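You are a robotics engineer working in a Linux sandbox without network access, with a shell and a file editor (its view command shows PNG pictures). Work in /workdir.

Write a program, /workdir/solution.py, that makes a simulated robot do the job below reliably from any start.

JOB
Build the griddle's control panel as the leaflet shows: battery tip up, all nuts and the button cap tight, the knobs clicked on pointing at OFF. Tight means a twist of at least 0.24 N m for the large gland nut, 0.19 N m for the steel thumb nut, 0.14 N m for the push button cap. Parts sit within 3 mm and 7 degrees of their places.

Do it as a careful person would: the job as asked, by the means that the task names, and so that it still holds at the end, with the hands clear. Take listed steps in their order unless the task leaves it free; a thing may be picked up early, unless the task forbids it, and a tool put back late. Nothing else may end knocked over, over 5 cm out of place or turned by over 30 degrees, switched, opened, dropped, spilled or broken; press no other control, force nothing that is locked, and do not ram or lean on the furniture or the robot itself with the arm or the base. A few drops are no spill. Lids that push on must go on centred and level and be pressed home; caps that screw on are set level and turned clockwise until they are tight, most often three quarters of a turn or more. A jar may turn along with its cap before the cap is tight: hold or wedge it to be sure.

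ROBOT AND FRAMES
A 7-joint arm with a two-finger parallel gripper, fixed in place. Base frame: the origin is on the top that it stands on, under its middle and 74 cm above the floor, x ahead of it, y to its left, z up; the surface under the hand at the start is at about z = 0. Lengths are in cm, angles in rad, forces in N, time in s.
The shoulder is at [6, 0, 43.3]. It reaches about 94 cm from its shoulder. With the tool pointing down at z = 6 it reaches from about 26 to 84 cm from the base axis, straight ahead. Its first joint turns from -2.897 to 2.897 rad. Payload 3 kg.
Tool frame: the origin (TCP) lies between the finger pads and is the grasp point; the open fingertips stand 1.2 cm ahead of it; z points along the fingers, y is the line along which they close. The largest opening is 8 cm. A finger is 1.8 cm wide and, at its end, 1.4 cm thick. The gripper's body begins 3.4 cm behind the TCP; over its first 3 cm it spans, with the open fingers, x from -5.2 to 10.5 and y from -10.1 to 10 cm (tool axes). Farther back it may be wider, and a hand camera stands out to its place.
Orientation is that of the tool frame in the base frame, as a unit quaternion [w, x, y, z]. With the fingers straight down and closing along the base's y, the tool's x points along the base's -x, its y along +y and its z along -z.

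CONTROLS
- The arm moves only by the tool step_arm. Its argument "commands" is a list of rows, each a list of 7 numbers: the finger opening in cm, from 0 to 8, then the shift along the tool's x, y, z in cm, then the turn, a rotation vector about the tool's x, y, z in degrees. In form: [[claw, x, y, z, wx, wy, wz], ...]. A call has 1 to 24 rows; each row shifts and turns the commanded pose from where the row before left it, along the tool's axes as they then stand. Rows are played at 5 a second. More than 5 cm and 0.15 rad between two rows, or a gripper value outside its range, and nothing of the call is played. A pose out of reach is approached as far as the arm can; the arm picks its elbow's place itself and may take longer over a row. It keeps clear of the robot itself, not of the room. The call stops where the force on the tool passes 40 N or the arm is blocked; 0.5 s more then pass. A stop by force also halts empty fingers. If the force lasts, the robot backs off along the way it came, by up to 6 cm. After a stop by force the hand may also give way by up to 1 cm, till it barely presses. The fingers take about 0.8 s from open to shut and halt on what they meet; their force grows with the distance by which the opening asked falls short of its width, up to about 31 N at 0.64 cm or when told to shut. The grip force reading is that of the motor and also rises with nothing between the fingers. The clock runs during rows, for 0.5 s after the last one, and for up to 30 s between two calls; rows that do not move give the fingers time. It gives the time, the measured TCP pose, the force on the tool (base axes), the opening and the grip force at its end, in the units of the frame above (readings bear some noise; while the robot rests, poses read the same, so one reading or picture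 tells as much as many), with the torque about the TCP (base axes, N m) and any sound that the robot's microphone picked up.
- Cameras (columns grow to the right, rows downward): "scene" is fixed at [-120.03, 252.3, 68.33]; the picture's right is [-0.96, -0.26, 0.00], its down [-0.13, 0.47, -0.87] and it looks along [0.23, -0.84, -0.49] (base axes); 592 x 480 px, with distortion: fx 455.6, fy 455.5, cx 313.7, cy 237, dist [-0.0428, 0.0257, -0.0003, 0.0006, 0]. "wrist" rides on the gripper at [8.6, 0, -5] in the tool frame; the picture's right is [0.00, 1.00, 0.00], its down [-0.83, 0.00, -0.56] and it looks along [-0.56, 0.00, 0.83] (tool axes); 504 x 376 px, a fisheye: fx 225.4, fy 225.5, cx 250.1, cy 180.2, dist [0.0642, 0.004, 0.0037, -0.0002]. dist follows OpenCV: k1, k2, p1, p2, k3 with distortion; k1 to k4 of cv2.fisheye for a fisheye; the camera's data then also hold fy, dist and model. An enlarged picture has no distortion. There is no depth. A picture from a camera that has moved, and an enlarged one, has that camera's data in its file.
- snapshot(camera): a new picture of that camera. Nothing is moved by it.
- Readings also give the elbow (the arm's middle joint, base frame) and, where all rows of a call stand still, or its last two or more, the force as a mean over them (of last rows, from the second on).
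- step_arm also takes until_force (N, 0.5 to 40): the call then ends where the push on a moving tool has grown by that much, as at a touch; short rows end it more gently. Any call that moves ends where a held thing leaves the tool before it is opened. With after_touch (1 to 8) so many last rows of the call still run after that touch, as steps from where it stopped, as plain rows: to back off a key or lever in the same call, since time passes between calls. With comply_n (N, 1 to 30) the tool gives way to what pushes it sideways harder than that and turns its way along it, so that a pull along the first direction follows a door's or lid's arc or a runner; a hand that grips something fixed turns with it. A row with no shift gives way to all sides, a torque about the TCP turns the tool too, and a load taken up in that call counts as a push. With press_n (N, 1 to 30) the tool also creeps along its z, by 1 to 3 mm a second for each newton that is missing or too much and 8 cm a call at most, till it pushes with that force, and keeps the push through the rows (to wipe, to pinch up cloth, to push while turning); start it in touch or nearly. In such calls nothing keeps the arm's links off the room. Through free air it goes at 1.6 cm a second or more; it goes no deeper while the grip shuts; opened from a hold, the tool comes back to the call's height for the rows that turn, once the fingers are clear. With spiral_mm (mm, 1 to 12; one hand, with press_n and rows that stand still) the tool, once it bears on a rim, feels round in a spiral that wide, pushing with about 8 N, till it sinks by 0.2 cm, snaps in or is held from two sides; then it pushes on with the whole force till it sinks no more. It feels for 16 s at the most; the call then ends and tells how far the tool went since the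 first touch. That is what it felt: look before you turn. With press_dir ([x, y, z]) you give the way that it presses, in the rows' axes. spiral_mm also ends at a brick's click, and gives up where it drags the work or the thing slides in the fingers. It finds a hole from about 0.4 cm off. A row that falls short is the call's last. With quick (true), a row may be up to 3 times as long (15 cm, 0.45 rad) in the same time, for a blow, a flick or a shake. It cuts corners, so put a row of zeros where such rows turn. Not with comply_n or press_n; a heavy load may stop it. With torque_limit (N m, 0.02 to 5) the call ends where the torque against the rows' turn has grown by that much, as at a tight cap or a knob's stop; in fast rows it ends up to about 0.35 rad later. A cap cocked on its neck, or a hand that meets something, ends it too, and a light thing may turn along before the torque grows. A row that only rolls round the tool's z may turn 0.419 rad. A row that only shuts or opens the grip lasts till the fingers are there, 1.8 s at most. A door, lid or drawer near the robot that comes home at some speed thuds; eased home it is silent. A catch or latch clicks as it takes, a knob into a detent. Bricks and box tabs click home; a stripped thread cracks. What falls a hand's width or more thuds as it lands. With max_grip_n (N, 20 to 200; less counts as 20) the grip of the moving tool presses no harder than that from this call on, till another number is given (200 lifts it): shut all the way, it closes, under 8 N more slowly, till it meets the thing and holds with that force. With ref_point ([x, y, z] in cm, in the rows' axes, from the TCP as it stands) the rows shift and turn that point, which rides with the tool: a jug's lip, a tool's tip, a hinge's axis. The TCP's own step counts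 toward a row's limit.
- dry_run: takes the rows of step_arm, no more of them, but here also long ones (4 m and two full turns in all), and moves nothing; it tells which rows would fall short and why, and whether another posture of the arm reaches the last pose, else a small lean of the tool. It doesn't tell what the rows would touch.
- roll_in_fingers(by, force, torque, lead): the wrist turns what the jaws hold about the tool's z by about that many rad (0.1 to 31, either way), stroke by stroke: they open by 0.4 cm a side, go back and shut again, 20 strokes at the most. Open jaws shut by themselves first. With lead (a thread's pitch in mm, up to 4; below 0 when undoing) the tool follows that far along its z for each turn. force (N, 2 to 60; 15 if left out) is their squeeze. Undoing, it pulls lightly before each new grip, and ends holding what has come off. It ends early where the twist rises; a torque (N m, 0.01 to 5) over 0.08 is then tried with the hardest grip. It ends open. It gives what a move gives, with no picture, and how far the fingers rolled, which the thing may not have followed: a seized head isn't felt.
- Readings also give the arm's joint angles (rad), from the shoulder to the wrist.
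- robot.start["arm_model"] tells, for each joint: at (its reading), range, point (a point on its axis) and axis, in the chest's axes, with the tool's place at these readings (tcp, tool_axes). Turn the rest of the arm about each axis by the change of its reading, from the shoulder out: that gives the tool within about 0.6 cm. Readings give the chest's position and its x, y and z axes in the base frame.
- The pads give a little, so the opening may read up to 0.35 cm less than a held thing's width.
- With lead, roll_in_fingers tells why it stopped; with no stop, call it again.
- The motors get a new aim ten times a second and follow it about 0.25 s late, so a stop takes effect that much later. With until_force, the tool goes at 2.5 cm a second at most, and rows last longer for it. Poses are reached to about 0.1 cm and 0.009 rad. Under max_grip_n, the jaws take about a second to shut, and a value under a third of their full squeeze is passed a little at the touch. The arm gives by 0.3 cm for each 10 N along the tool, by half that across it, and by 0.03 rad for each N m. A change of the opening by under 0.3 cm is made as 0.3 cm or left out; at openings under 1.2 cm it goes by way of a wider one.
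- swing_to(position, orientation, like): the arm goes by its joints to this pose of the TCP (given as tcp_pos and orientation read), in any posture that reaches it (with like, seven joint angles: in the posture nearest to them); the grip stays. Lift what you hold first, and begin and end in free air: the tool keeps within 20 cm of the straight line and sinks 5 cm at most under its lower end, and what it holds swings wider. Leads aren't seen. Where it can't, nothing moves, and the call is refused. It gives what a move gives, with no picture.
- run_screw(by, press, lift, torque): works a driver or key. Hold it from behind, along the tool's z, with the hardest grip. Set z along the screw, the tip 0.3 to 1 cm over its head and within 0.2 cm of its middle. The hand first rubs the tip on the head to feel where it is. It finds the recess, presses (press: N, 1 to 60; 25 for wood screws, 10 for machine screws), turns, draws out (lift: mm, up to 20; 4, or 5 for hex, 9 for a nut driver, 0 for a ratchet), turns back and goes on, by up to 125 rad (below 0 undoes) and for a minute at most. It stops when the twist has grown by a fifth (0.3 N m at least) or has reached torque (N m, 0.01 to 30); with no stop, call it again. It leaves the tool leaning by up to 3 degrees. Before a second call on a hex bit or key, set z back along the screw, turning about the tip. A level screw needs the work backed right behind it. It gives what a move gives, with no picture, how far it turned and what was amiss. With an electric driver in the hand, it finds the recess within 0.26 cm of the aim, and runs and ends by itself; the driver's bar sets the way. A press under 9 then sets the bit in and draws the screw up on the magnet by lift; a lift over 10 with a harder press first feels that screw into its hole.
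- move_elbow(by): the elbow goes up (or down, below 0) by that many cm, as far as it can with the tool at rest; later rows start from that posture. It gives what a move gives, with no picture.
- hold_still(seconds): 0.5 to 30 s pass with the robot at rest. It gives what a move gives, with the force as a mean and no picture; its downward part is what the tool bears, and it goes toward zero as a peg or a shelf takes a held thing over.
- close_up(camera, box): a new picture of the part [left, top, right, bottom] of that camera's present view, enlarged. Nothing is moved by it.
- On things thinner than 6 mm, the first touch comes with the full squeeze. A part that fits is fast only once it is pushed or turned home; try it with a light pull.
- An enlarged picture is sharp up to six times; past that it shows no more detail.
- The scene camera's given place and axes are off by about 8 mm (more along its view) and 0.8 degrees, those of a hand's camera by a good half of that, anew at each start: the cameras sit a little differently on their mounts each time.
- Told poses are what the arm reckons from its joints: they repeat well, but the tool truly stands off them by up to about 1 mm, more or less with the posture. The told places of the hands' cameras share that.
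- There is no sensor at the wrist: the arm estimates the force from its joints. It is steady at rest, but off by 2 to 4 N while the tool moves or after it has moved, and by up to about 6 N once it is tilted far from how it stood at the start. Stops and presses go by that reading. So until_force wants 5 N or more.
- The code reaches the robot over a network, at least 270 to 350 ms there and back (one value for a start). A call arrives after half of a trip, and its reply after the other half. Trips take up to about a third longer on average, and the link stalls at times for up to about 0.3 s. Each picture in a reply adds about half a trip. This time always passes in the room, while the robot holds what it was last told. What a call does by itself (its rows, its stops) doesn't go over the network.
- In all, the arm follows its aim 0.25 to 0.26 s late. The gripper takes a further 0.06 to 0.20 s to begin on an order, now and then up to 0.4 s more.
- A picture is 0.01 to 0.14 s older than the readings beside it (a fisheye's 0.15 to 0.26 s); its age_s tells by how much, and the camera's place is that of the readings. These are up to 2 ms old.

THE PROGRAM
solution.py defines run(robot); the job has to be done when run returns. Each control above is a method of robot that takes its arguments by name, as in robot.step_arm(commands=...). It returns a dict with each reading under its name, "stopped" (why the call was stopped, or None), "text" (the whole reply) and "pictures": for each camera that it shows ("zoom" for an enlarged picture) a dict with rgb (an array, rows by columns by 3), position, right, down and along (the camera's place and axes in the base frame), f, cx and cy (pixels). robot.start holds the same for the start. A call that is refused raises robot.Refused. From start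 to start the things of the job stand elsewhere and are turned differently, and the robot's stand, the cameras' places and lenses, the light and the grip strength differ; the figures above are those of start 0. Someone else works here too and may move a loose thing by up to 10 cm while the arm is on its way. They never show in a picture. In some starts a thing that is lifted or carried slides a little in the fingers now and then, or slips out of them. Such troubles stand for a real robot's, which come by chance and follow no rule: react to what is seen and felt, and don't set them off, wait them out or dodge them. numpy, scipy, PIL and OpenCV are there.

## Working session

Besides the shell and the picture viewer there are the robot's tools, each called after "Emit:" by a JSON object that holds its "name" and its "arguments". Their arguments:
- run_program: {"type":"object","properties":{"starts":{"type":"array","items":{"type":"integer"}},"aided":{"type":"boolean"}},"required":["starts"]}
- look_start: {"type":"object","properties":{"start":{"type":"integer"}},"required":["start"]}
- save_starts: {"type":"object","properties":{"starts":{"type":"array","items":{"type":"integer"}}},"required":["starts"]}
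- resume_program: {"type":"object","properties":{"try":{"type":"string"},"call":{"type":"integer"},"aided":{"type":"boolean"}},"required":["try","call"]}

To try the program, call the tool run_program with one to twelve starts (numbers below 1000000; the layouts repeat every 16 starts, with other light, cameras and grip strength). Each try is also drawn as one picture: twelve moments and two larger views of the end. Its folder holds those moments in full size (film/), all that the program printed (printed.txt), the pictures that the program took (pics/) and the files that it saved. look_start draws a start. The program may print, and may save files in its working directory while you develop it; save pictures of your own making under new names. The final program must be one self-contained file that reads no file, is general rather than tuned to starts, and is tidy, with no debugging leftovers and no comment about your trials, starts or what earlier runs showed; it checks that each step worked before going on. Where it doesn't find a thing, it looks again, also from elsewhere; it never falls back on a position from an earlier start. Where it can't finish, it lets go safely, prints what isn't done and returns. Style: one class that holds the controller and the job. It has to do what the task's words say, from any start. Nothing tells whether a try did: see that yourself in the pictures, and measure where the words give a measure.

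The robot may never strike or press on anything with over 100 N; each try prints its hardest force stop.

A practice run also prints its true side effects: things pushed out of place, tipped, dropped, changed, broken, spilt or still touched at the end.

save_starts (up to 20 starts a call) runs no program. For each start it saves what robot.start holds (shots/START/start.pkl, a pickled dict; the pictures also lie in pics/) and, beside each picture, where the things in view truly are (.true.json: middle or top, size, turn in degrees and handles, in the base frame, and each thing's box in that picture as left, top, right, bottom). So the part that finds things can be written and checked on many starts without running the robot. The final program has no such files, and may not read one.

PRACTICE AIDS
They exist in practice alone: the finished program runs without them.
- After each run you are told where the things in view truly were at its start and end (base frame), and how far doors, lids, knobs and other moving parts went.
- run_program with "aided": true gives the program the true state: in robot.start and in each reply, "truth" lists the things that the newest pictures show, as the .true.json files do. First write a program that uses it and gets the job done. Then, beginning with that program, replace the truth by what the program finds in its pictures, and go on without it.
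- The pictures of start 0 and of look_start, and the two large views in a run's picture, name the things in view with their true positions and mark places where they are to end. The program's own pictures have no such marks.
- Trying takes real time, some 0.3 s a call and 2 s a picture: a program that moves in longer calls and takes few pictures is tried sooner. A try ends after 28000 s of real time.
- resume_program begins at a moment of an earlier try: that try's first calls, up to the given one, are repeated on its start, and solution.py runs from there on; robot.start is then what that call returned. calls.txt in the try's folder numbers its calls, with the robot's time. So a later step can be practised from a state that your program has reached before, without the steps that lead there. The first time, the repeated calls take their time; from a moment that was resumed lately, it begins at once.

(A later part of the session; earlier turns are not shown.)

```bash
cd /workdir; cat src/g_hand.py
```

```text
    # ------------------------------------------------------------------ taking a part

    def lower(self, pos, rot=None, step=0.3, force=7.0):
        """Moves slowly to a pose; tells whether it got there without a touch."""
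        return self.move(pos, rot, step, until_force=force)

    def rise(self):
        """Goes straight up till the hand and its load are over all that stands on the table."""
        for _ in range(4):
            points = np.vstack([self.hand_points(self.width, 2.0), self.load_points()])
            lowest = (self.pos + points @ self.rot.T)[:, 2].min()
            over_panel = self.clearance(self.pos * FLAT + 5.0 * UP, self.rot, points,
                                        self.panel_solids()) < 1.0
            need = (self.panel_top() + 1.5 if over_panel else CLUTTER_TOP + 0.8) - lowest
            if need < 0.3 or self.move(self.pos + need * UP, step=2.5):
                return

    @staticmethod
    def opening_for(part):
        return 2 * part.radius + 1.0

    def approach(self, pos, rot):
        """The poses that lead from free air along the fingers to just over a pose, and down."""
        over = pos + 1.7 * UP
        back = over - rot[:, 2] * max(CLUTTER_TOP + 2.4 - over[2], 2.0) / -rot[2, 2]
        while back[2] < 25.0 and self.air_room(back, rot) < 0.5:
            back = back - rot[:, 2]
        return [(back, rot), (over, rot), (pos, rot)]

    def clear_approaches(self, ends, width, solids):
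        """Those of (cost, position, axes) that the hand can get to, as (cost, poses)."""
        pos, rots = (np.array([end[k] for end in ends]) for k in (1, 2))
        for (cost, *end), room in zip(ends, self.hand_room(pos, rots, width, solids)):
            if room > 0.05:
                poses = self.approach(*end)
                path = np.linspace(poses[1][0], poses[0][0], 5)
                room = min(room, self.hand_room(path, end[1], width, solids).min())
            if room > 0.05:
                yield cost + 4.0 * max(0.6 - room, 0.0), poses

    def grasps(self, thing, step):
        """Ways to take a part, as (cost, poses), in groups from the plainest to the most awkward."""
        part, solids = thing.part, self.obstacles(but=thing)
        yaws = heading(thing.rot[:, 0]) + np.arange(0, 2 * np.pi, np.pi / (1 if part is FASCIA_PART else 12))
        screens = [solid for solid in solids if solid.centre[2] + solid.half[2] > 3.0]
        for leans, shifts in FASCIA_GRASPS if part is FASCIA_PART else GRASPS:
            ends, ways = [], []
            for (rank, grip), lean, shift, yaw in product(enumerate(part.grips), leans, shifts, yaws):
                rot = tool_down(yaw, lean)
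                pos = thing.pos + rot_z(yaw) @ (shift, 0, 0) - 0.6 * rot[:, 2] * FLAT
                pos = pos + (grip - 1.2 + 1.2 * np.cos(lean) + 0.9 * abs(np.sin(lean))) * UP
                ends.append((0.7 * rank + 0.3 * abs(shift), pos, rot))
            for cost, poses in self.clear_approaches(ends, self.opening_for(part), solids):
                eye = self.view_at(*poses[0]).pos
                cost += 3.0 * self.is_hidden(eye, thing.pos + part.height * UP, screens)
                if part in KEYED:
                    cost += self.placing_cost(step, self.in_hand(thing, *poses[-1]))
                if np.isfinite(cost):
                    ways.append((cost, poses))
            yield ways

    @staticmethod
    def in_hand(thing, pos, rot):
        """A thing's pose in the axes of a tool pose."""
        return Loose(thing.part, (thing.pos - pos) @ rot, rot.T @ thing.rot)

    def look_closely(self, thing):
        """Finds a loose part exactly; gives None if it is not there any more."""
        part = thing.part
        if part is FASCIA_PART:
            view = self.zoom(thing.pos + 1.4 * UP, 10.0)
            seen = self.locate(view, FASCIA, thing.pos, thing.rot, (0.8, 0.8, 0), (1, 1, 0, 0, 0, 0.03))
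        else:
            view = self.zoom(thing.pos + part.height / 2 * UP, max(3.5, 0.6 * part.height))
            seen = self.locate(view, part.shape, thing.pos, thing.rot, (0.8, 0.8, 0), STANDING)
        self.forget(thing)
        if seen.score < 0.6 * part.least_score:
            return None
        self.loose.append(self.as_loose(view, part, seen))
        return self.loose[-1]

    def take(self, thing, step):
        """Picks a part up; tells whether the hand holds it."""
        part = thing.part
        poses = next(filter(None, map(self.go_to_best, self.grasps(thing, step))), None)
        if poses is None:
            if part is FASCIA_PART:
                self.slide_fascia(thing)
            return False
        seen = self.look_closely(thing)
        if seen is None or np.linalg.norm(seen.pos - thing.pos) > 0.4:
            return False
        back, over, pos = (pos + seen.pos - thing.pos for pos, _ in poses)
        rot = (seen.rot @ thing.rot.T if part is FASCIA_PART else LEVEL) @ poses[0][1]
        self.claw = self.opening_for(part)
        reached = self.lower(over, rot, 0.5) and self.lower(pos, rot)
        if reached:
            self.set_claw(0.0)
        if reached and self.grips(part):
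            self.forget(seen)
            self.held = self.in_hand(seen, self.pos, self.rot)
            back = back + (part.grips[-1] - 1.5) * UP
        else:
            self.set_claw(self.opening_for(part))
        self.play(self.rows([(over, rot), (back, rot)], 2.0))
        self.rise()
        return self.still_holds()

    def grips(self, part):
        return -0.6 < self.width - 2 * part.radius < 0.3

    def still_holds(self):
        if self.held is not None and not self.grips(self.held.part):
            self.held = None
        return self.held is not None

    def slide_fascia(self, thing):
        """Draws the fascia with the fingertips to where the hand has room to take it."""
        solids = self.obstacles(but=thing)
        shifts = grid((3.0, 4.0, 0), 0.5) @ thing.rot.T
        plate = box_points((-15.15, -2.8, 0.8), (15.15, 2.8, 1.4), 0.7)
        free = np.min([self.clearance(thing.pos + share * shifts, thing.rot, plate, solids[1:])
                       for share in (0.5, 1.0)], axis=0)
        grasp = tool_down(heading(thing.rot[:, 0]))
        room = np.min([self.hand_room(thing.pos + shifts + FASCIA_PART.grips[-1] * UP, grasp @ rot_z(turn),
                                      self.opening_for(FASCIA_PART), solids) for turn in (0.0, np.pi)], axis=0)
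        shift = shifts[np.argmax(np.minimum(room, 1.0) + 3.0 * np.minimum(free, 0.6)
                                 - 0.05 * np.linalg.norm(shifts, axis=1))]
        ends = []
        for turn, lean, aside in product((-np.pi / 2, np.pi / 2), (0.0, -0.3, 0.3), (0.0, -1.5, 1.5)):
            rot = grasp @ rot_z(turn) @ rot_y(-lean)
            pos = thing.pos + aside * thing.rot[:, 1] + (1.7 + 0.9 * abs(lean)) * UP - FINGER_TIP * rot[:, 2]
            if self.hand_room(pos + shift, rot, 8.0, solids) > 0.3:
                ends.append((3.0 * abs(lean) + 0.3 * abs(aside), pos, rot))
        poses = ends and self.go_to_best(
            [(cost, poses + [(poses[-1][0] + shift, poses[-1][1])])
             for cost, poses in self.clear_approaches(ends, 8.0, solids)])
        if poses:
            self.claw = 8.0
            if self.lower(*poses[1], 0.5) and not self.lower(poses[2][0] - 1.0 * UP, step=0.1, force=6.0):
                self.move(self.pos + shift, step=0.3, press_n=8.0)
                self.forget(thing)
                self.loose.append(thing._replace(pos=thing.pos + shift))
            self.play(self.rows([(pos + shift, rot) for pos, rot in poses[1::-1]], 2.0))

    # ------------------------------------------------------------------ bringing it to its place

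    def tool_for(self, foot, axes, held=None):
        """The tool pose that puts a held part at a pose."""
        held = held or self.held
        rot = axes @ held.rot.T
        return foot - rot @ held.pos, rot

    def placings(self, step, held):
        """Ways to bring a held part to its place, as (cost, poses)."""
        part, place, solids = step.part, self.on_panel(step.x), self.obstacles(but_at=step.x)
        high = max(step.mouth + 2.5 + part.radius, self.panel_top() + 1.2) * UP
        low = max(step.seat + 0.3, step.mouth - 3.0 if part is BATTERY_PART else 0.0) * UP
        width, options = self.opening_for(part), []
        for turn in (0.0,) if part in KEYED else np.arange(0, 2 * np.pi, np.pi / 12):
            axes = self.panel.rot @ rot_z(turn)
            poses = [self.tool_for(place + z, axes, held) for z in (high, low)]
            room = self.hand_room(*poses[1], width, solids)
            if room < 0.1:
                continue
            eye = self.view_at(*poses[0]).pos
            cost = 4.0 * max(0.6 - room, 0.0) + 3.0 * self.is_hidden(eye, place + step.mouth * UP, solids)
            if part is FASCIA_PART:
                for side in (7.0, -7.0):
                    aside = self.tool_for(place + high + side * axes[:, 1], axes, held)
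                    if self.air_room(*aside) > 0.5:
                        options.append((cost, [aside] + poses))
                continue
            options.append((cost, poses))
            for count in (2, 4) if step.torque else ():
                turned = [self.tool_for(place + step.seat * UP, axes @ rot_z(-0.4 * (k + 1)), held)
                          for k in range(count)]
                if min(self.hand_room(*pose, width, solids) for pose in turned) > 0.3:
                    options.append((cost - 0.5 * count, poses + turned))
        return options

    def placing_cost(self, step, held):
        return min([cost + self.posture_for(poses)[0] for cost, poses in self.placings(step, held)],
                   default=np.inf)

    def go_over(self, step):
        """Brings the held part over its place; gives the axes that it is to have there."""
        poses = self.go_to_best(self.placings(step, self.held))
        return None if poses is None else poses[0][1] @ self.held.rot

    def look_at_held(self):
        """Finds exactly how the part sits in the fingers."""
        part = self.held.part
        foot, axes = self.foot(), self.rot @ self.held.rot
        if part is FASCIA_PART:
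            ahead = np.sign(axes[:, 0] @ self.rot[:, 0]) * axes[:, 0]
            views = [self.zoom(foot + x * ahead + 1.4 * UP, 3.5) for x in (7.0, -12.0)]
            seen = self.locate(views[0], FASCIA, foot, axes, (0.4, 0.2, 0.3), (0.3, 0.1, 0.3, 0.01, 0.01, 0.01))
            seen = self.fit(views, FASCIA, *seen[:2], (0.2, 0.1, 0.2, 0.01, 0.03, 0.02))
        else:
            view = self.zoom(foot + axes[:, 2] * part.height / 2, max(2.0 + 0.3 * part.radius, 0.55 * part.height))
            seen = self.locate(view, part.shape, foot, axes, (0.2, 0.2, 0.6), (0.1, 0.1, 0.3, 0.02, 0.02, 0))
            seen = seen._replace(rot=self.as_loose(view, part, seen).rot)
        if seen.score > 0.25:
            self.held = self.in_hand(Loose(part, seen.pos, seen.rot), self.pos, self.rot)
        return seen.score > 0.25

    def look_at_place(self, step):
        """Finds exactly where the held part has to go, and moves the panel's frame onto it."""
        if step.part is FASCIA_PART:
            near, far = (VALVES[1], POSTS[0]) if self.rot[:, 0] @ self.panel.rot[:, 0] > 0 else (IGNITER, POSTS[1])
        else:
            near = far = step.x
        found = {}
        for x in {near, far}:
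            view = self.zoom(self.on_panel(x, min(step.mouth, 8.0) - 1.0), 3.2)
            found[x] = self.locate(view, self.station(x), self.on_panel(x), LEVEL, (0.8, 0.8, 0), STANDING)
            if found[x].score < 0.25:
                return False
        rot = self.panel.rot if near == far else rot_z(heading((found[far].pos - found[near].pos) / (far - near)))
        self.panel = self.panel._replace(pos=found[near].pos - near * rot[:, 0], rot=rot)
        return True

    # ------------------------------------------------------------------ fitting it

    def foot(self):
        return self.pos + self.rot @ self.held.pos

    def insert(self, step, axes):
        """Lowers the held part onto or into its place; tells whether it is well past the mouth."""
        place = self.on_panel(step.x)
        deepest = step.mouth - 3.0 if step.part is BATTERY_PART else step.seat - 0.3
        if step.part is FASCIA_PART:
            self.move(*self.tool_for(place + self.foot()[2] * UP, axes))
        self.settle(*self.tool_for(place + (step.mouth + 0.5) * UP, axes))
        self.lower(self.pos + (deepest - self.foot()[2]) * UP, step=0.25)
        return self.foot()[2] < step.mouth - 0.5

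    def let_go(self):
        self.set_claw(self.opening_for(self.held.part))
        self.held = None
        self.rise()

    def roll(self, angle, lead=0.0, pace=0.3, **options):
        """Rolls the tool about its own axis; gives how far it got."""
        count, before = int(abs(angle) / pace) + 1, self.rot
        row = [self.claw, 0, 0, lead * angle / (2 * np.pi * count), 0, 0, np.degrees(angle / count)]
        self.play([[float(v) for v in row]] * count, **options)
        return angle / 2 + wrap(heading((before.T @ self.rot)[:, 0]) - angle / 2)

    def start_thread(self, step):
        """Turns the held part onto its thread as far as the hand can; gives that angle."""
        foot, axes = self.foot(), self.rot @ self.held.rot
        solids, poses = self.obstacles(but_at=step.x), []
        for angle in np.arange(0.14, min(3.2, self.limits[6, 1] - self.joints[6] - 0.15), 0.14):
            pose = self.tool_for(foot - (0.08 + PITCH * angle / (2 * np.pi)) * UP, rot_z(-angle) @ axes)
            if self.hand_room(*pose, self.opening_for(step.part), solids) < 0.25:
                break
            poses.append(pose)
        self.play(self.rows(poses, turn=0.145), torque_limit=0.3)
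        return 0.14 * len(poses)

    def go_to_turn(self, step, pos):
        """Brings the open hand over a fitted part where it can roll farthest; gives that angle."""
        solids, pitch = self.obstacles(but_at=step.x), np.pi / 36
        rots = tool_down(-pitch * np.arange(72))
        free = np.min([self.hand_room(pos + z * UP, rots, self.opening_for(step.part), solids)
                       for z in (0.0, 2.0, 4.0)], axis=0) > 0.25
        options = []
        for first in np.flatnonzero(free & (~np.roll(free, 1) | (np.arange(72) % 6 == 0))):
            longest = np.argmin(np.r_[np.roll(free, -first)[:56], False]) - 1
            for count in {longest, 3 * longest // 4, longest // 2} - {0, 1, 2}:
                turns = np.linspace(0, count * pitch, count // 6 + 2)[1:]
                options.append((9.0 / turns[-1], self.approach(pos, rots[first])
                                + [(pos, rots[first] @ rot_z(turn)) for turn in turns]))
        poses = self.go_to_best(options)
        if poses is None:
            raise Failure(f"the hand has no room to turn the {step.part.name}")
        return heading((poses[0][1].T @ poses[-1][1])[:, 0]) % (2 * np.pi)

    def screw(self, step):
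        """Turns a part that sits on its thread till it is tight."""
        part, start = step.part, self.foot()[2]
        turned = self.start_thread(step)
        self.let_go()
        stroke = self.go_to_turn(step, self.on_panel(step.x, step.seat + part.grips[0]))
        seen = self.look_at_fitted(step._replace(seat=start))
        if seen is None:
            return False
        rot = tool_down(heading(-self.rot[:, 0]))
        for count in range(60):
            pos = seen * FLAT + (max(start - PITCH * turned / (2 * np.pi), step.seat - 0.3) + part.grips[0]) * UP
            self.move(pos, rot) if count else self.lower(pos, rot, 0.5)
            self.set_claw(0.0)
            got = self.roll(stroke, PITCH, torque_limit=0.25)
            turned += got
            self.log("   STROKE %.2f of %.2f, total %.2f" % (got, stroke, turned))
            if self.reply["stopped"] or turned > 32:
                return True
            self.set_claw(self.opening_for(part))
            self.roll(-got, pace=0.41)
        return False

    def look_at_fitted(self, step):
        """Where the camera shows the foot of a part near its place, or None."""
        place = self.on_panel(step.x, step.seat)
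        if step.part is FASCIA_PART:
            view = self.zoom(place + 1.4 * UP, 10.0)
            seen = self.locate(view, FASCIA, place, self.panel.rot, (0.2, 0.2, 0.6), (0.2, 0.2, 0.3, 0, 0.02, 0.01))
            return seen.pos if seen.score > 0.3 else None
        view = self.zoom(place + (step.part.height - 1.0) * UP, 3.5)
        station = self.station(step.x)
        shape = Shape(placed(step.part.shape, 0.0, 0.0, step.seat), (), station.floor, station.turned)
        seen = self.locate(view, shape, self.on_panel(step.x), LEVEL, (0.0, 0.0, 1.2), (0.1, 0.1, 0.3, 0, 0, 0))
        return seen.pos + step.seat * UP if seen.score > 0.3 else None
```

```bash
cd /workdir; cat dev/harness.py dev/e7.py dev/plan.py dev/playall.py dev/ov.py dev/st.py; ls runs runs/019*
```

```text
import pickle, base64, time as _time, zlib
np.set_printoptions(precision=2, suppress=True, linewidth=220)
PARTS = {p.name: p for p in (*TRAY_PARTS[0], *TRAY_PARTS[1], FASCIA_PART)}
SHAPE_NAMES = {id(v): k for k, v in list(globals().items()) if isinstance(v, Shape)}

class Spy:
    def __init__(s, robot, n=0):
        s.r, s.start, s.Refused, s.n = robot, robot.start, robot.Refused, n
        s.f = open('log.txt', 'w'); s.truth = []; s.pics = []; s.t = 0
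    def log(s, *a): print(*a, file=s.f, flush=True)
    def __getattr__(s, name):
        def call(**k):
            d = ' '.join('%s=%s' % (a[:5], b if not isinstance(b, float) else round(b, 2)) for a, b in k.items() if a not in ('commands', 'like', 'orientation', 'camera', 'position', 'box'))
            if 'commands' in k:
                c = np.array(k['commands']); m = c[:, 1:].sum(0); d += ' %dr c%.1f [%.2f %.2f %.2f %.0fd]' % (len(c), c[-1, 0], *m[:3], m[5])
            try: o = getattr(s.r, name)(**k)
            except s.Refused as e:
                s.log('   REFUSED', name, d, str(e)[:120]); raise
            s.n += 1; s.t = o.get('time', s.t); s.last = o
            if name == 'swing_to' and not o['stopped']: s.log('  #%d swing %.1f %.1f %.1f' % (s.n, *o['tcp_pos']))
            elif name not in ('snapshot', 'close_up', 'dry_run'):
                extra = {a: str(b)[:150] for a, b in o.items() if a not in KNOWN and not a.startswith('joints allow') and not a.startswith('stopped in') and a != 'mean force'}
                s.log('  #%d t%.0f %s %s > %.2f %.2f %.2f F %.0f %.0f %.1f Tz %.2f w%.2f' % (s.n, s.t, name[:4], d.strip(), *o['tcp_pos'], *o['contact_force'], o['wrist_torque'][2], o['width']), ('STOP ' + str(o['stopped'])[8:90]) if o['stopped'] else '', extra or '')
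            elif name == 'dry_run' and o.get('would fall short'): s.log('  #%d short' % s.n, str(o['would fall short'])[:150])
            if 'truth' in o and o.get('pictures'): s.truth = o['truth']
            return o
        return call
KNOWN = {'stopped', 'text', 'time', 'tcp_pos', 'orientation', 'contact_force', 'wrist_torque', 'width', 'grasp_force', 'joint angles', 'elbow', 'chest position', 'chest axes', 'pictures', 'truth'}

class Dev(PanelBuilder):
    depth = 0
    def log(s, *a): s.robot.log(*a)
    def view_from(s, picture):
        v = super().view_from(picture); v.fields['n'] = s.robot.n
        if s.robot.n and hasattr(s, 'mount_error'):
            p = dict(picture); p['rgb'] = cv2.imencode('.png', p['rgb'])[1]
            pickle.dump(dict(pic=p, pos=s.pos, rot=s.rot, width=s.width, state=s.state(), truth=s.robot.truth), open('v%03d.pkl' % s.robot.n, 'wb'))
        return v
    def state(s):
        d = {k: v for k, v in s.__dict__.items() if k not in ('robot', 'reply', 'lens', 'depth', 'fits')}
        def enc(x):
            if isinstance(x, Loose): return ('L', x.part.name, x.pos, x.rot)
            if isinstance(x, Step): return ('S', STEPS.index(x) if x in STEPS else [(t.part.name, t.x) for t in STEPS].index((x.part.name, x.x)))
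            if isinstance(x, Sighting): return ('G', *x)
            if isinstance(x, Solid): return ('W', *x)
            if isinstance(x, list): return [enc(y) for y in x]
            return x
        d = {k: enc(v) for k, v in d.items()}
        d['lens'] = tuple(s.lens._replace(rgb=None, log=None, fields={}))
        return d
    def restore(s, d):
        def dec(x):
            if isinstance(x, tuple) and x and isinstance(x[0], str):
                return Loose(PARTS[x[1]], *x[2:]) if x[0] == 'L' else STEPS[x[1]] if x[0] == 'S' else Solid(*x[1:]) if x[0] == 'W' else Sighting(*x[1:])
            if isinstance(x, list): return [dec(y) for y in x]
            return x
        s.__dict__.update({k: dec(v) for k, v in d.items()})
        s.lens = View(*d['lens'])._replace(rgb=np.zeros((376, 504, 3), np.float32))
    def checkpoint(s, tag=''):
        pickle.dump(s.state(), open('c%03d.pkl' % s.robot.n, 'wb')); s.log('CHECKPOINT', s.robot.n, tag)
    def show(s, kind, view, shape, pos, seen):
        name = SHAPE_NAMES.get(id(shape), 'station')
        if not hasattr(s, 'fits'): s.fits = []
        s.fits.append((view.fields.get('n'), name, tuple(shape), seen.pos, seen.rot, seen.score, s.mount_error.copy()))
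        s.log('     %s %s v%s s%.2f %.2f %.2f %.2f d %.2f %.2f %.2f' % (kind, name, view.fields.get('n'), seen.score, *seen.pos, *(seen.pos - pos)), 'yaw %.1f tilt %.1f' % (np.degrees(heading(seen.rot[:, 0])), np.degrees(np.arccos(np.clip(seen.rot[2, 2], -1, 1)))))
    def locate(s, view, shape, pos, rot, *a, **k):
        s.depth += 1; seen = super().locate(view, shape, pos, rot, *a, **k); s.depth -= 1
        if not s.depth: s.show('locate', view, shape, pos, seen)
        return seen
    def fit(s, views, shape, pos, rot, *a, **k):
        seen = super().fit(views, shape, pos, rot, *a, **k)
        if not s.depth: s.show('fit', views[0], shape, pos, seen)
        return seen
    def hunt(s, views, shape, middle, *a, **k):
        s.depth += 1; seen = super().hunt(views, shape, middle, *a, **k); s.depth -= 1
        s.show('hunt', views[0], shape, middle, seen); return seen
    def spot(s, view, part, *a, **k):
        s.depth += 1; found = super().spot(view, part, *a, **k); s.depth -= 1
        for seen in found: s.show('spot', view, part.shape, seen.pos, seen)
        return found
    def calibrate(s):
        s.depth += 1; r = super().calibrate(); s.depth -= 1; s.log('   calibrate', r, s.mount_error.round(3).tolist()); return r
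    def take_stock(s, *a, **k):
        s.depth += 1; super().take_stock(*a, **k); s.depth -= 1
        s.log('   stock:', '; '.join('%s %s' % (t.part.name, t.pos.round(1)) for t in s.loose))

def _traced(name):
    def f(s, *a, **k):
        t0 = _time.process_time(); s.log('>', name, *[(x.part.name, getattr(x, 'x', None) if isinstance(x, Step) else x.pos) if isinstance(x, (Step, Loose)) else x.name if isinstance(x, Part) else '' for x in a])
        r = getattr(PanelBuilder, name)(s, *a, **k)
        s.log('<', name, r if isinstance(r, (bool, np.bool_, float, str, type(None))) else '', 'cpu %.1f' % (_time.process_time() - t0), ('held', s.held.pos, s.held.rot[:, 2]) if s.held else ''); return r
    return f
for _n in TRACED:
    if hasattr(PanelBuilder, _n): setattr(Dev, _n, _traced(_n))

def run(robot):
    spy = Spy(robot, RESUME[0] if RESUME else 0)
    if RESUME:
        a = Dev.__new__(Dev); a.robot = spy; a.restore(pickle.loads(zlib.decompress(base64.b64decode(RESUME[1]))))
        if 'tcp_pos' in robot.start: a.note(robot.start)
    else: a = Dev(spy)
    try: main(a)
    finally:
        pickle.dump(getattr(a, 'fits', []), open('fits.pkl', 'wb')); print('calls', spy.n, 'time %.0f' % spy.t, 'cpu %.0f' % _time.process_time())

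def main(a):
    x = a.robot.start['tcp_pos'][0]
    views = a.survey(); a.check_panel(); a.calibrate(); a.check_leaflet(views); a.check_panel(); a.checkpoint('cal')
    which = 'A' if round(x, 2) in (29.94, 37.77, 41.86) else 'B'
    names = {'A': (BATTERY_PART, FASCIA_PART, THUMB_PART, CAP_PART), 'B': (SPINDLE_PART, FASCIA_PART, BEZEL_PART, KNOB_PART)}[which]
    for step in STEPS:
        if step.part not in names: continue
        for _ in range(4):
            if a.take(a.find(step.part), step): break
        axes = a.go_over(step)
        if axes is None:
            print('no way over', step.part.name); return
        a.look_at_held(); a.look_at_place(step); a.checkpoint('over')
        if step.part in KEYED: axes = a.panel.rot
        else: axes = rot_z(heading(axes[:, 0]))
        ok = a.insert(step._replace(seat=step.seat - 0.5), axes)
        print(step.part.name, ok, 'foot', a.foot() - a.on_panel(step.x), a.force, bool(a.reply['stopped']))
        a.zoom(a.foot() + UP, 4.0); a.checkpoint('down')
        if step.torque:
            a.screw(step); t = []
            for i in range(12):
                a.play([[0, 0, 0, 0, 0, 0, 5]]); t.append((round(float(a.torque[2]), 2), a.width, a.reply.get('sound')))
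            print('   more', [x[0] for x in t], [x[1] for x in t][::2], {x[2] for x in t})
            a.set_claw(a.opening_for(step.part)); a.rise()
        else:
            if step.part is KNOB_PART:
                for f in (12, 20, 28):
                    a.lower(a.pos - 1.0 * UP, step=0.1, force=f); print('   push', f, a.foot()[2].round(2), a.force, a.reply['stopped'] is not None, {k: v for k, v in a.reply.items() if k not in KNOWN and 'joints' not in k and 'stop' not in k})
                a.lower(a.pos + 0.8 * UP, step=0.1, force=8); print('   pull', a.foot()[2], a.force, a.reply['stopped'] is not None)
            a.let_go()
        a.look_at_fitted(step); a.done.append(step); a.checkpoint('done')
    a.check_panel()
"""Offline kinematic play-through of the job on the surveyed layouts (no vision, no physics)."""
import sys,re,time; sys.path.insert(0,'/workdir/dev')
from st import *
def layout(s):
    run=glob.glob('/workdir/runs/01[78]_start%d'%s)[0]
    return pickle.load(open(sorted(glob.glob(run+'/c*.pkl'))[-1],'rb'))
class Kin:
    class Refused(Exception): pass
    n=0; t=0.0; verbose=False
    def __init__(s,a): s.a=a; s.q=a.joints.copy(); s.pos,s.rot=a.pos,a.rot; s.w=8.0; s.notes=[]
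    def log(s,*x):
        if s.verbose: print(*x)
    def reply(s,stop=None):
        x,y,z,w=Rotation.from_matrix(s.rot).as_quat(); s.n+=1; s.t+=0.9
        return {'orientation':[w,x,y,z],'tcp_pos':s.pos,'joint angles':s.q,'width':s.w,'contact_force':[0,0,0],'wrist_torque':[0,0,0],'stopped':stop,'text':''}
    def track(s,q,pos,rot):
        o=s.a.postures(pos,rot)
        if not len(o): return None
        d=np.linalg.norm(o-q,axis=1); return o[d.argmin()] if d.min()<0.9 else None
    def walk(s,rows,fine=False):
        pos,rot=s.pos,s.rot
        for r in rows:
            n=max(1,int(np.linalg.norm(r[1:4])/2),int(np.linalg.norm(r[4:])/8)) if fine else 1
            p0,r0=pos,rot
            for k in range(1,n+1):
                pos=p0+r0@np.array(r[1:4])*k/n; rot=r0@turned_by(np.radians(r[4:])*k/n); yield r,pos,rot
    def dry_run(s,commands):
        q=s.q
        for r,pos,rot in s.walk(commands,True):
            q=s.track(q,pos,rot)
            if q is None: return {'would fall short':'x'}
        return {}
    def step_arm(s,commands,**k):
        a=s.a; assert 0<len(commands)<=24
        for r,pos,rot in s.walk(commands):
            roll=np.linalg.norm(r[4:6])<1e-6 and np.linalg.norm(r[1:3])<1e-6
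            assert np.linalg.norm(r[1:4])<=5 and np.radians(np.linalg.norm(r[4:]))<=(0.419 if roll else 0.15),r
            if r[0]>0: s.w=r[0]
            else: s.w=2*a.part_now.radius-0.05
            q=s.q.copy(); q[6]+=np.radians(r[6])
            if not roll or abs(r[6])<1e-6 or abs(q[6])>2.897: q=s.track(s.q,pos,rot)
            if q is None: s.notes.append('short at %s'%pos.round(1)); return s.reply()
            s.t+=0.2
            stop=a.contact(s,pos,rot,r,k)
            if stop: return s.reply(stop)
            s.q,s.pos,s.rot=q,pos,rot
        return s.reply()
    def swing_to(s,position,orientation,like):
        s.t+=0.5+np.abs(np.array(like)-s.q).max(); s.q=np.array(like); s.pos,s.rot,_,_=s.a.forward(s.q); return s.reply()
class Sim(Dev):
    step_now=part_now=None; turned=0
    def contact(s,k,pos,rot,r,o):
        st=s.step_now
        if st is None: return 'touch' if s.part_now is FASCIA_PART and r[0]==8 and o.get('until_force')==6 and pos[2]<2.6 else None
        if s.held and 'until_force' in o and np.linalg.norm((pos+rot@s.held.pos-s.on_panel(st.x))[:2])<1 and (pos+rot@s.held.pos)[2]<st.seat+(0.45 if st.torque else 0) and r[3]>0: return 'touch'
        if 'torque_limit' in o and r[0]==0:
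            s.turned+=np.radians(r[6])
            if s.turned>19: return 'torque'
    def snapshot(s): s.robot.t+=0.5; return s.view_at(s.pos,s.rot)
    def zoom(s,p,h): return s.snapshot()
    def locate(s,v,sh,pos,rot,*a,**k): return Sighting(pos,rot,0.9)
    fit=locate
    def pointer_of(s,v,pos,axes): return axes
    def take_stock(s,*a): pass
    def check_leaflet(s,*a): pass
    def check_tray(s,i,aside=(0,0,0)):
        if not s.go_look(s.trays[i].pos,36.0,aside): s.robot.notes.append('no tray look %d'%i)
    def check_fascia(s,*a):
        if not s.go_look([t for t in s.loose if t.part is FASCIA_PART][0].pos,32.0): s.robot.notes.append('no fascia look')
def make(s):
    a=Sim.__new__(Sim); a.restore(layout(s)); a.robot=Kin(a); a.reply=a.robot.reply()
    txt=open(glob.glob('/workdir/runs/01[78]_start%d'%s)[0]+'/log.txt').read()
    return a
import sys; sys.path.insert(0,'dev')
from plan import *
from multiprocessing import Pool
def go(s):
    a=make(s); out=[]; t0=time.process_time()
    for step in STEPS:
        a.part_now=step.part; a.step_now=None
        if not any(t.part is step.part for t in a.loose): a.done.append(step); continue
        for k in range(3):
            if a.take(a.find(step.part),step): break
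        else: out.append('%s: NO TAKE'%step.part.name); a.done.append(step); continue
        lean=np.degrees(np.arccos(min(1,-a.rot[2,2])))
        axes=a.go_over(step)
        if axes is None: out.append('%s %.0f: NO WAY'%(step.part.name,step.x)); a.held=None; a.claw=8; a.done.append(step); continue
        a.step_now=step; a.turned=0; a.insert(step,axes); n=a.robot.n; flip=abs(a.joints[4])>1.6
        if step.torque:
            try: a.screw(step)
            except Failure as e: out.append(str(e))
            a.set_claw(4); a.rise()
        else: a.let_go()
        if k or lean>1 or step.torque or flip: out.append('%s%s%s%s%s'%(step.part.name[:2],' k%d'%k if k else '',' lean%.0f'%lean if lean>1 else '',' n%d'%((a.robot.n-n-5)//5) if step.torque else '','F' if flip else ''))
        a.done.append(step)
    return '%d t%.0f cpu%.0f %s %s'%(s,a.robot.t,time.process_time()-t0,'; '.join(out),a.robot.notes[:4])
with Pool(2) as p:
    for r in p.imap(go,[int(x) for x in sys.argv[1:]] or range(16)): print(r,flush=True)
"""ov.py run n1 n2 ... : overlays of the fits on views"""
import sys,pickle,glob,cv2,numpy as np
sys.path.insert(0,'/workdir/dev')
from off import *
def getview(a,run,n):
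    e=pickle.load(open('/workdir/runs/%s/v%03d.pkl'%(run,n),'rb')); p=e['pic']; p['rgb']=cv2.imdecode(p['rgb'],1)
    a.pos,a.rot,a.width=e['pos'],e['rot'],e['width']; a.mount_error=e['state']['mount_error']; a.e=e
    return a.view_from(p)
def blank(): return Off.__new__(Off)
if __name__=='__main__':
    run=sys.argv[1]; a=blank(); fits=pickle.load(open('/workdir/runs/%s/fits.pkl'%run,'rb')); ims=[];lab=[]
    for n in sys.argv[2:]:
        raw=n.endswith('r'); n=int(n.rstrip('r')); v=getview(a,run,n); F=[f for f in fits if f[0]==n and not raw]
        if F: a.mount_error=F[-1][6]
        ims.append(overlay(a,v,[(Shape(*f[2]),(f[3],f[4])) for f in F])); lab.append('%d '%n+' '.join('%s %.2f'%(f[1][:5],f[5]) for f in F[:4]))
    mont(ims,cols=3 if len(ims)!=4 else 2,labels=lab)
import sys,pickle,glob
sys.path.insert(0,'/workdir/dev')
_s=''.join(open(f).read() for f in sorted(glob.glob('/workdir/src/[a-y]_*.py')))+'\nRESUME=None\nTRACED=[]\n'+open('/workdir/dev/harness.py').read()
open('/tmp/stsrc.py','w').write(_s); exec(compile(_s,'/tmp/stsrc.py','exec'))
from data import mont
class NoRobot:
    n=0
    def log(s,*a): print(*a)
def restore(run,n=None):
    f='/workdir/runs/%s/v%03d.pkl'%(run,n) if n else sorted(glob.glob('/workdir/runs/%s/v*.pkl'%run))[-1]
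    e=pickle.load(open(f,'rb')); a=Dev.__new__(Dev); a.robot=NoRobot(); a.restore(e['state'])
    p=e['pic']; p['rgb']=cv2.imdecode(p['rgb'],1); a.v=a.view_from(p); a.truth=e['truth']
    return a
def overlay(a,v,items,k=1,gamma=0.7):
    im=cv2.resize(np.clip((v.rgb/255)**gamma*255,0,255).astype(np.uint8),None,fx=k,fy=k,interpolation=cv2.INTER_CUBIC)
    for sh,s in items:
        P,_=a.trace(v,sh,s[0],s[1],6/k); ok=a.in_sight(v,P); U=(a.project(v,P)+0.5)*k-0.5
        for u,o in zip(U,ok):
            if np.abs(u).max()<5000: cv2.circle(im,tuple(np.round(u).astype(int).tolist()),1,(0,255,0) if o else (255,0,255),-1)
    return im
runs:
002_start1
003_start1
004_start1
005_start1
006_start1
007_start1
008_start3
009_start0
009_start6
010_start1
010_start6
011_start0
011_start10
011_start11
011_start12
011_start13
011_start2
011_start3
011_start4
011_start5
011_start7
011_start8
011_start9
012_start1
013_start1
014_start1
015_start1
016_start0
016_start1
016_start11
016_start14
016_start5
016_start9
017_start0
017_start1
017_start2
017_start3
017_start4
017_start5
017_start6
017_start7
018_start10
018_start11
018_start12
018_start13
018_start14
018_start15
018_start8
018_start9
019_start1
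019_start3
019_start5
019_start9

runs/019_start1:
c028.pkl
c043.pkl
c047.pkl
c050.pkl
c067.pkl
c070.pkl
c073.pkl
c089.pkl
c093.pkl
c096.pkl
c110.pkl
c114.pkl
c117.pkl
c132.pkl
c135.pkl
c138.pkl
c151.pkl
c155.pkl
c162.pkl
c178.pkl
c181.pkl
c188.pkl
calls.txt
film
film.png
fits.pkl
log.txt
pics
printed.txt
solution.py
v003.pkl
v005.pkl
v007.pkl
v009.pkl
v012.pkl
v014.pkl
v016.pkl
v018.pkl
v020.pkl
v022.pkl
v024.pkl
v026.pkl
v028.pkl
v030.pkl
v033.pkl
v042.pkl
v043.pkl
v047.pkl
v050.pkl
v054.pkl
v057.pkl
v066.pkl
v067.pkl
v070.pkl
v073.pkl
v075.pkl
v076.pkl
v079.pkl
v087.pkl
v088.pkl
v089.pkl
v093.pkl
v096.pkl
v099.pkl
v102.pkl
v109.pkl
v110.pkl
v114.pkl
v117.pkl
v120.pkl
v124.pkl
v131.pkl
v132.pkl
v135.pkl
v138.pkl
v140.pkl
v143.pkl
v150.pkl
v151.pkl
v155.pkl
v162.pkl
v165.pkl
v168.pkl
v177.pkl
v178.pkl
v181.pkl
v188.pkl
v190.pkl

runs/019_start3:
c030.pkl
c045.pkl
c049.pkl
c052.pkl
c097.pkl
c102.pkl
c105.pkl
c131.pkl
c135.pkl
c175.pkl
c188.pkl
c191.pkl
c320.pkl
c338.pkl
c341.pkl
c377.pkl
calls.txt
film
film.png
fits.pkl
log.txt
pics
printed.txt
solution.py
v003.pkl
v005.pkl
v007.pkl
v009.pkl
v011.pkl
v013.pkl
v015.pkl
v017.pkl
v019.pkl
v026.pkl
v028.pkl
v030.pkl
v032.pkl
v035.pkl
v044.pkl
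v045.pkl
v049.pkl
v052.pkl
v054.pkl
v055.pkl
v063.pkl
v064.pkl
v072.pkl
v073.pkl
v081.pkl
v082.pkl
v085.pkl
v094.pkl
v095.pkl
v096.pkl
v097.pkl
v102.pkl
v105.pkl
v107.pkl
v110.pkl
v117.pkl
v120.pkl
v130.pkl
v131.pkl
v135.pkl
v147.pkl
v175.pkl
v177.pkl
v180.pkl
v187.pkl
v188.pkl
v191.pkl
v197.pkl
v320.pkl
v323.pkl
v326.pkl
v337.pkl
v338.pkl
v341.pkl
v349.pkl
v377.pkl
v379.pkl

runs/019_start5:
c027.pkl
c042.pkl
c045.pkl
c048.pkl
c064.pkl
c067.pkl
c070.pkl
c105.pkl
c110.pkl
c113.pkl
c127.pkl
c130.pkl
c133.pkl
c147.pkl
c150.pkl
c153.pkl
c168.pkl
c171.pkl
c178.pkl
c197.pkl
c200.pkl
c207.pkl
calls.txt
film
film.png
fits.pkl
log.txt
pics
printed.txt
solution.py
v003.pkl
v005.pkl
v007.pkl
v009.pkl
v011.pkl
v013.pkl
v015.pkl
v017.pkl
v019.pkl
v021.pkl
v023.pkl
v025.pkl
v027.pkl
v029.pkl
v032.pkl
v041.pkl
v042.pkl
v045.pkl
v048.pkl
v051.pkl
v054.pkl
v063.pkl
v064.pkl
v067.pkl
v070.pkl
v072.pkl
v073.pkl
v081.pkl
v082.pkl
v090.pkl
v091.pkl
v094.pkl
v103.pkl
v104.pkl
v105.pkl
v110.pkl
v113.pkl
v116.pkl
v119.pkl
v126.pkl
v127.pkl
v130.pkl
v133.pkl
v136.pkl
v139.pkl
v146.pkl
v147.pkl
v150.pkl
v153.pkl
v155.pkl
v158.pkl
v167.pkl
v168.pkl
v171.pkl
v178.pkl
v182.pkl
v187.pkl
v196.pkl
v197.pkl
v200.pkl
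v207.pkl
v209.pkl
v210.pkl

runs/019_start9:
c027.pkl
c040.pkl
c043.pkl
c046.pkl
c079.pkl
c083.pkl
c086.pkl
c110.pkl
c113.pkl
c171.pkl
c186.pkl
c189.pkl
c216.pkl
c229.pkl
c232.pkl
c270.pkl
calls.txt
film
film.png
fits.pkl
log.txt
pics
printed.txt
solution.py
v003.pkl
v005.pkl
v007.pkl
v009.pkl
v011.pkl
v013.pkl
v015.pkl
v017.pkl
v019.pkl
v021.pkl
v023.pkl
v025.pkl
v027.pkl
v029.pkl
v032.pkl
v039.pkl
v040.pkl
v043.pkl
v046.pkl
v048.pkl
v049.pkl
v057.pkl
v058.pkl
v066.pkl
v067.pkl
v070.pkl
v077.pkl
v078.pkl
v079.pkl
v083.pkl
v086.pkl
v088.pkl
v091.pkl
v097.pkl
v100.pkl
v109.pkl
v110.pkl
v113.pkl
v123.pkl
v171.pkl
v174.pkl
v177.pkl
v185.pkl
v186.pkl
v189.pkl
v202.pkl
v216.pkl
v218.pkl
v221.pkl
v228.pkl
v229.pkl
v232.pkl
v242.pkl
v270.pkl
v272.pkl
```

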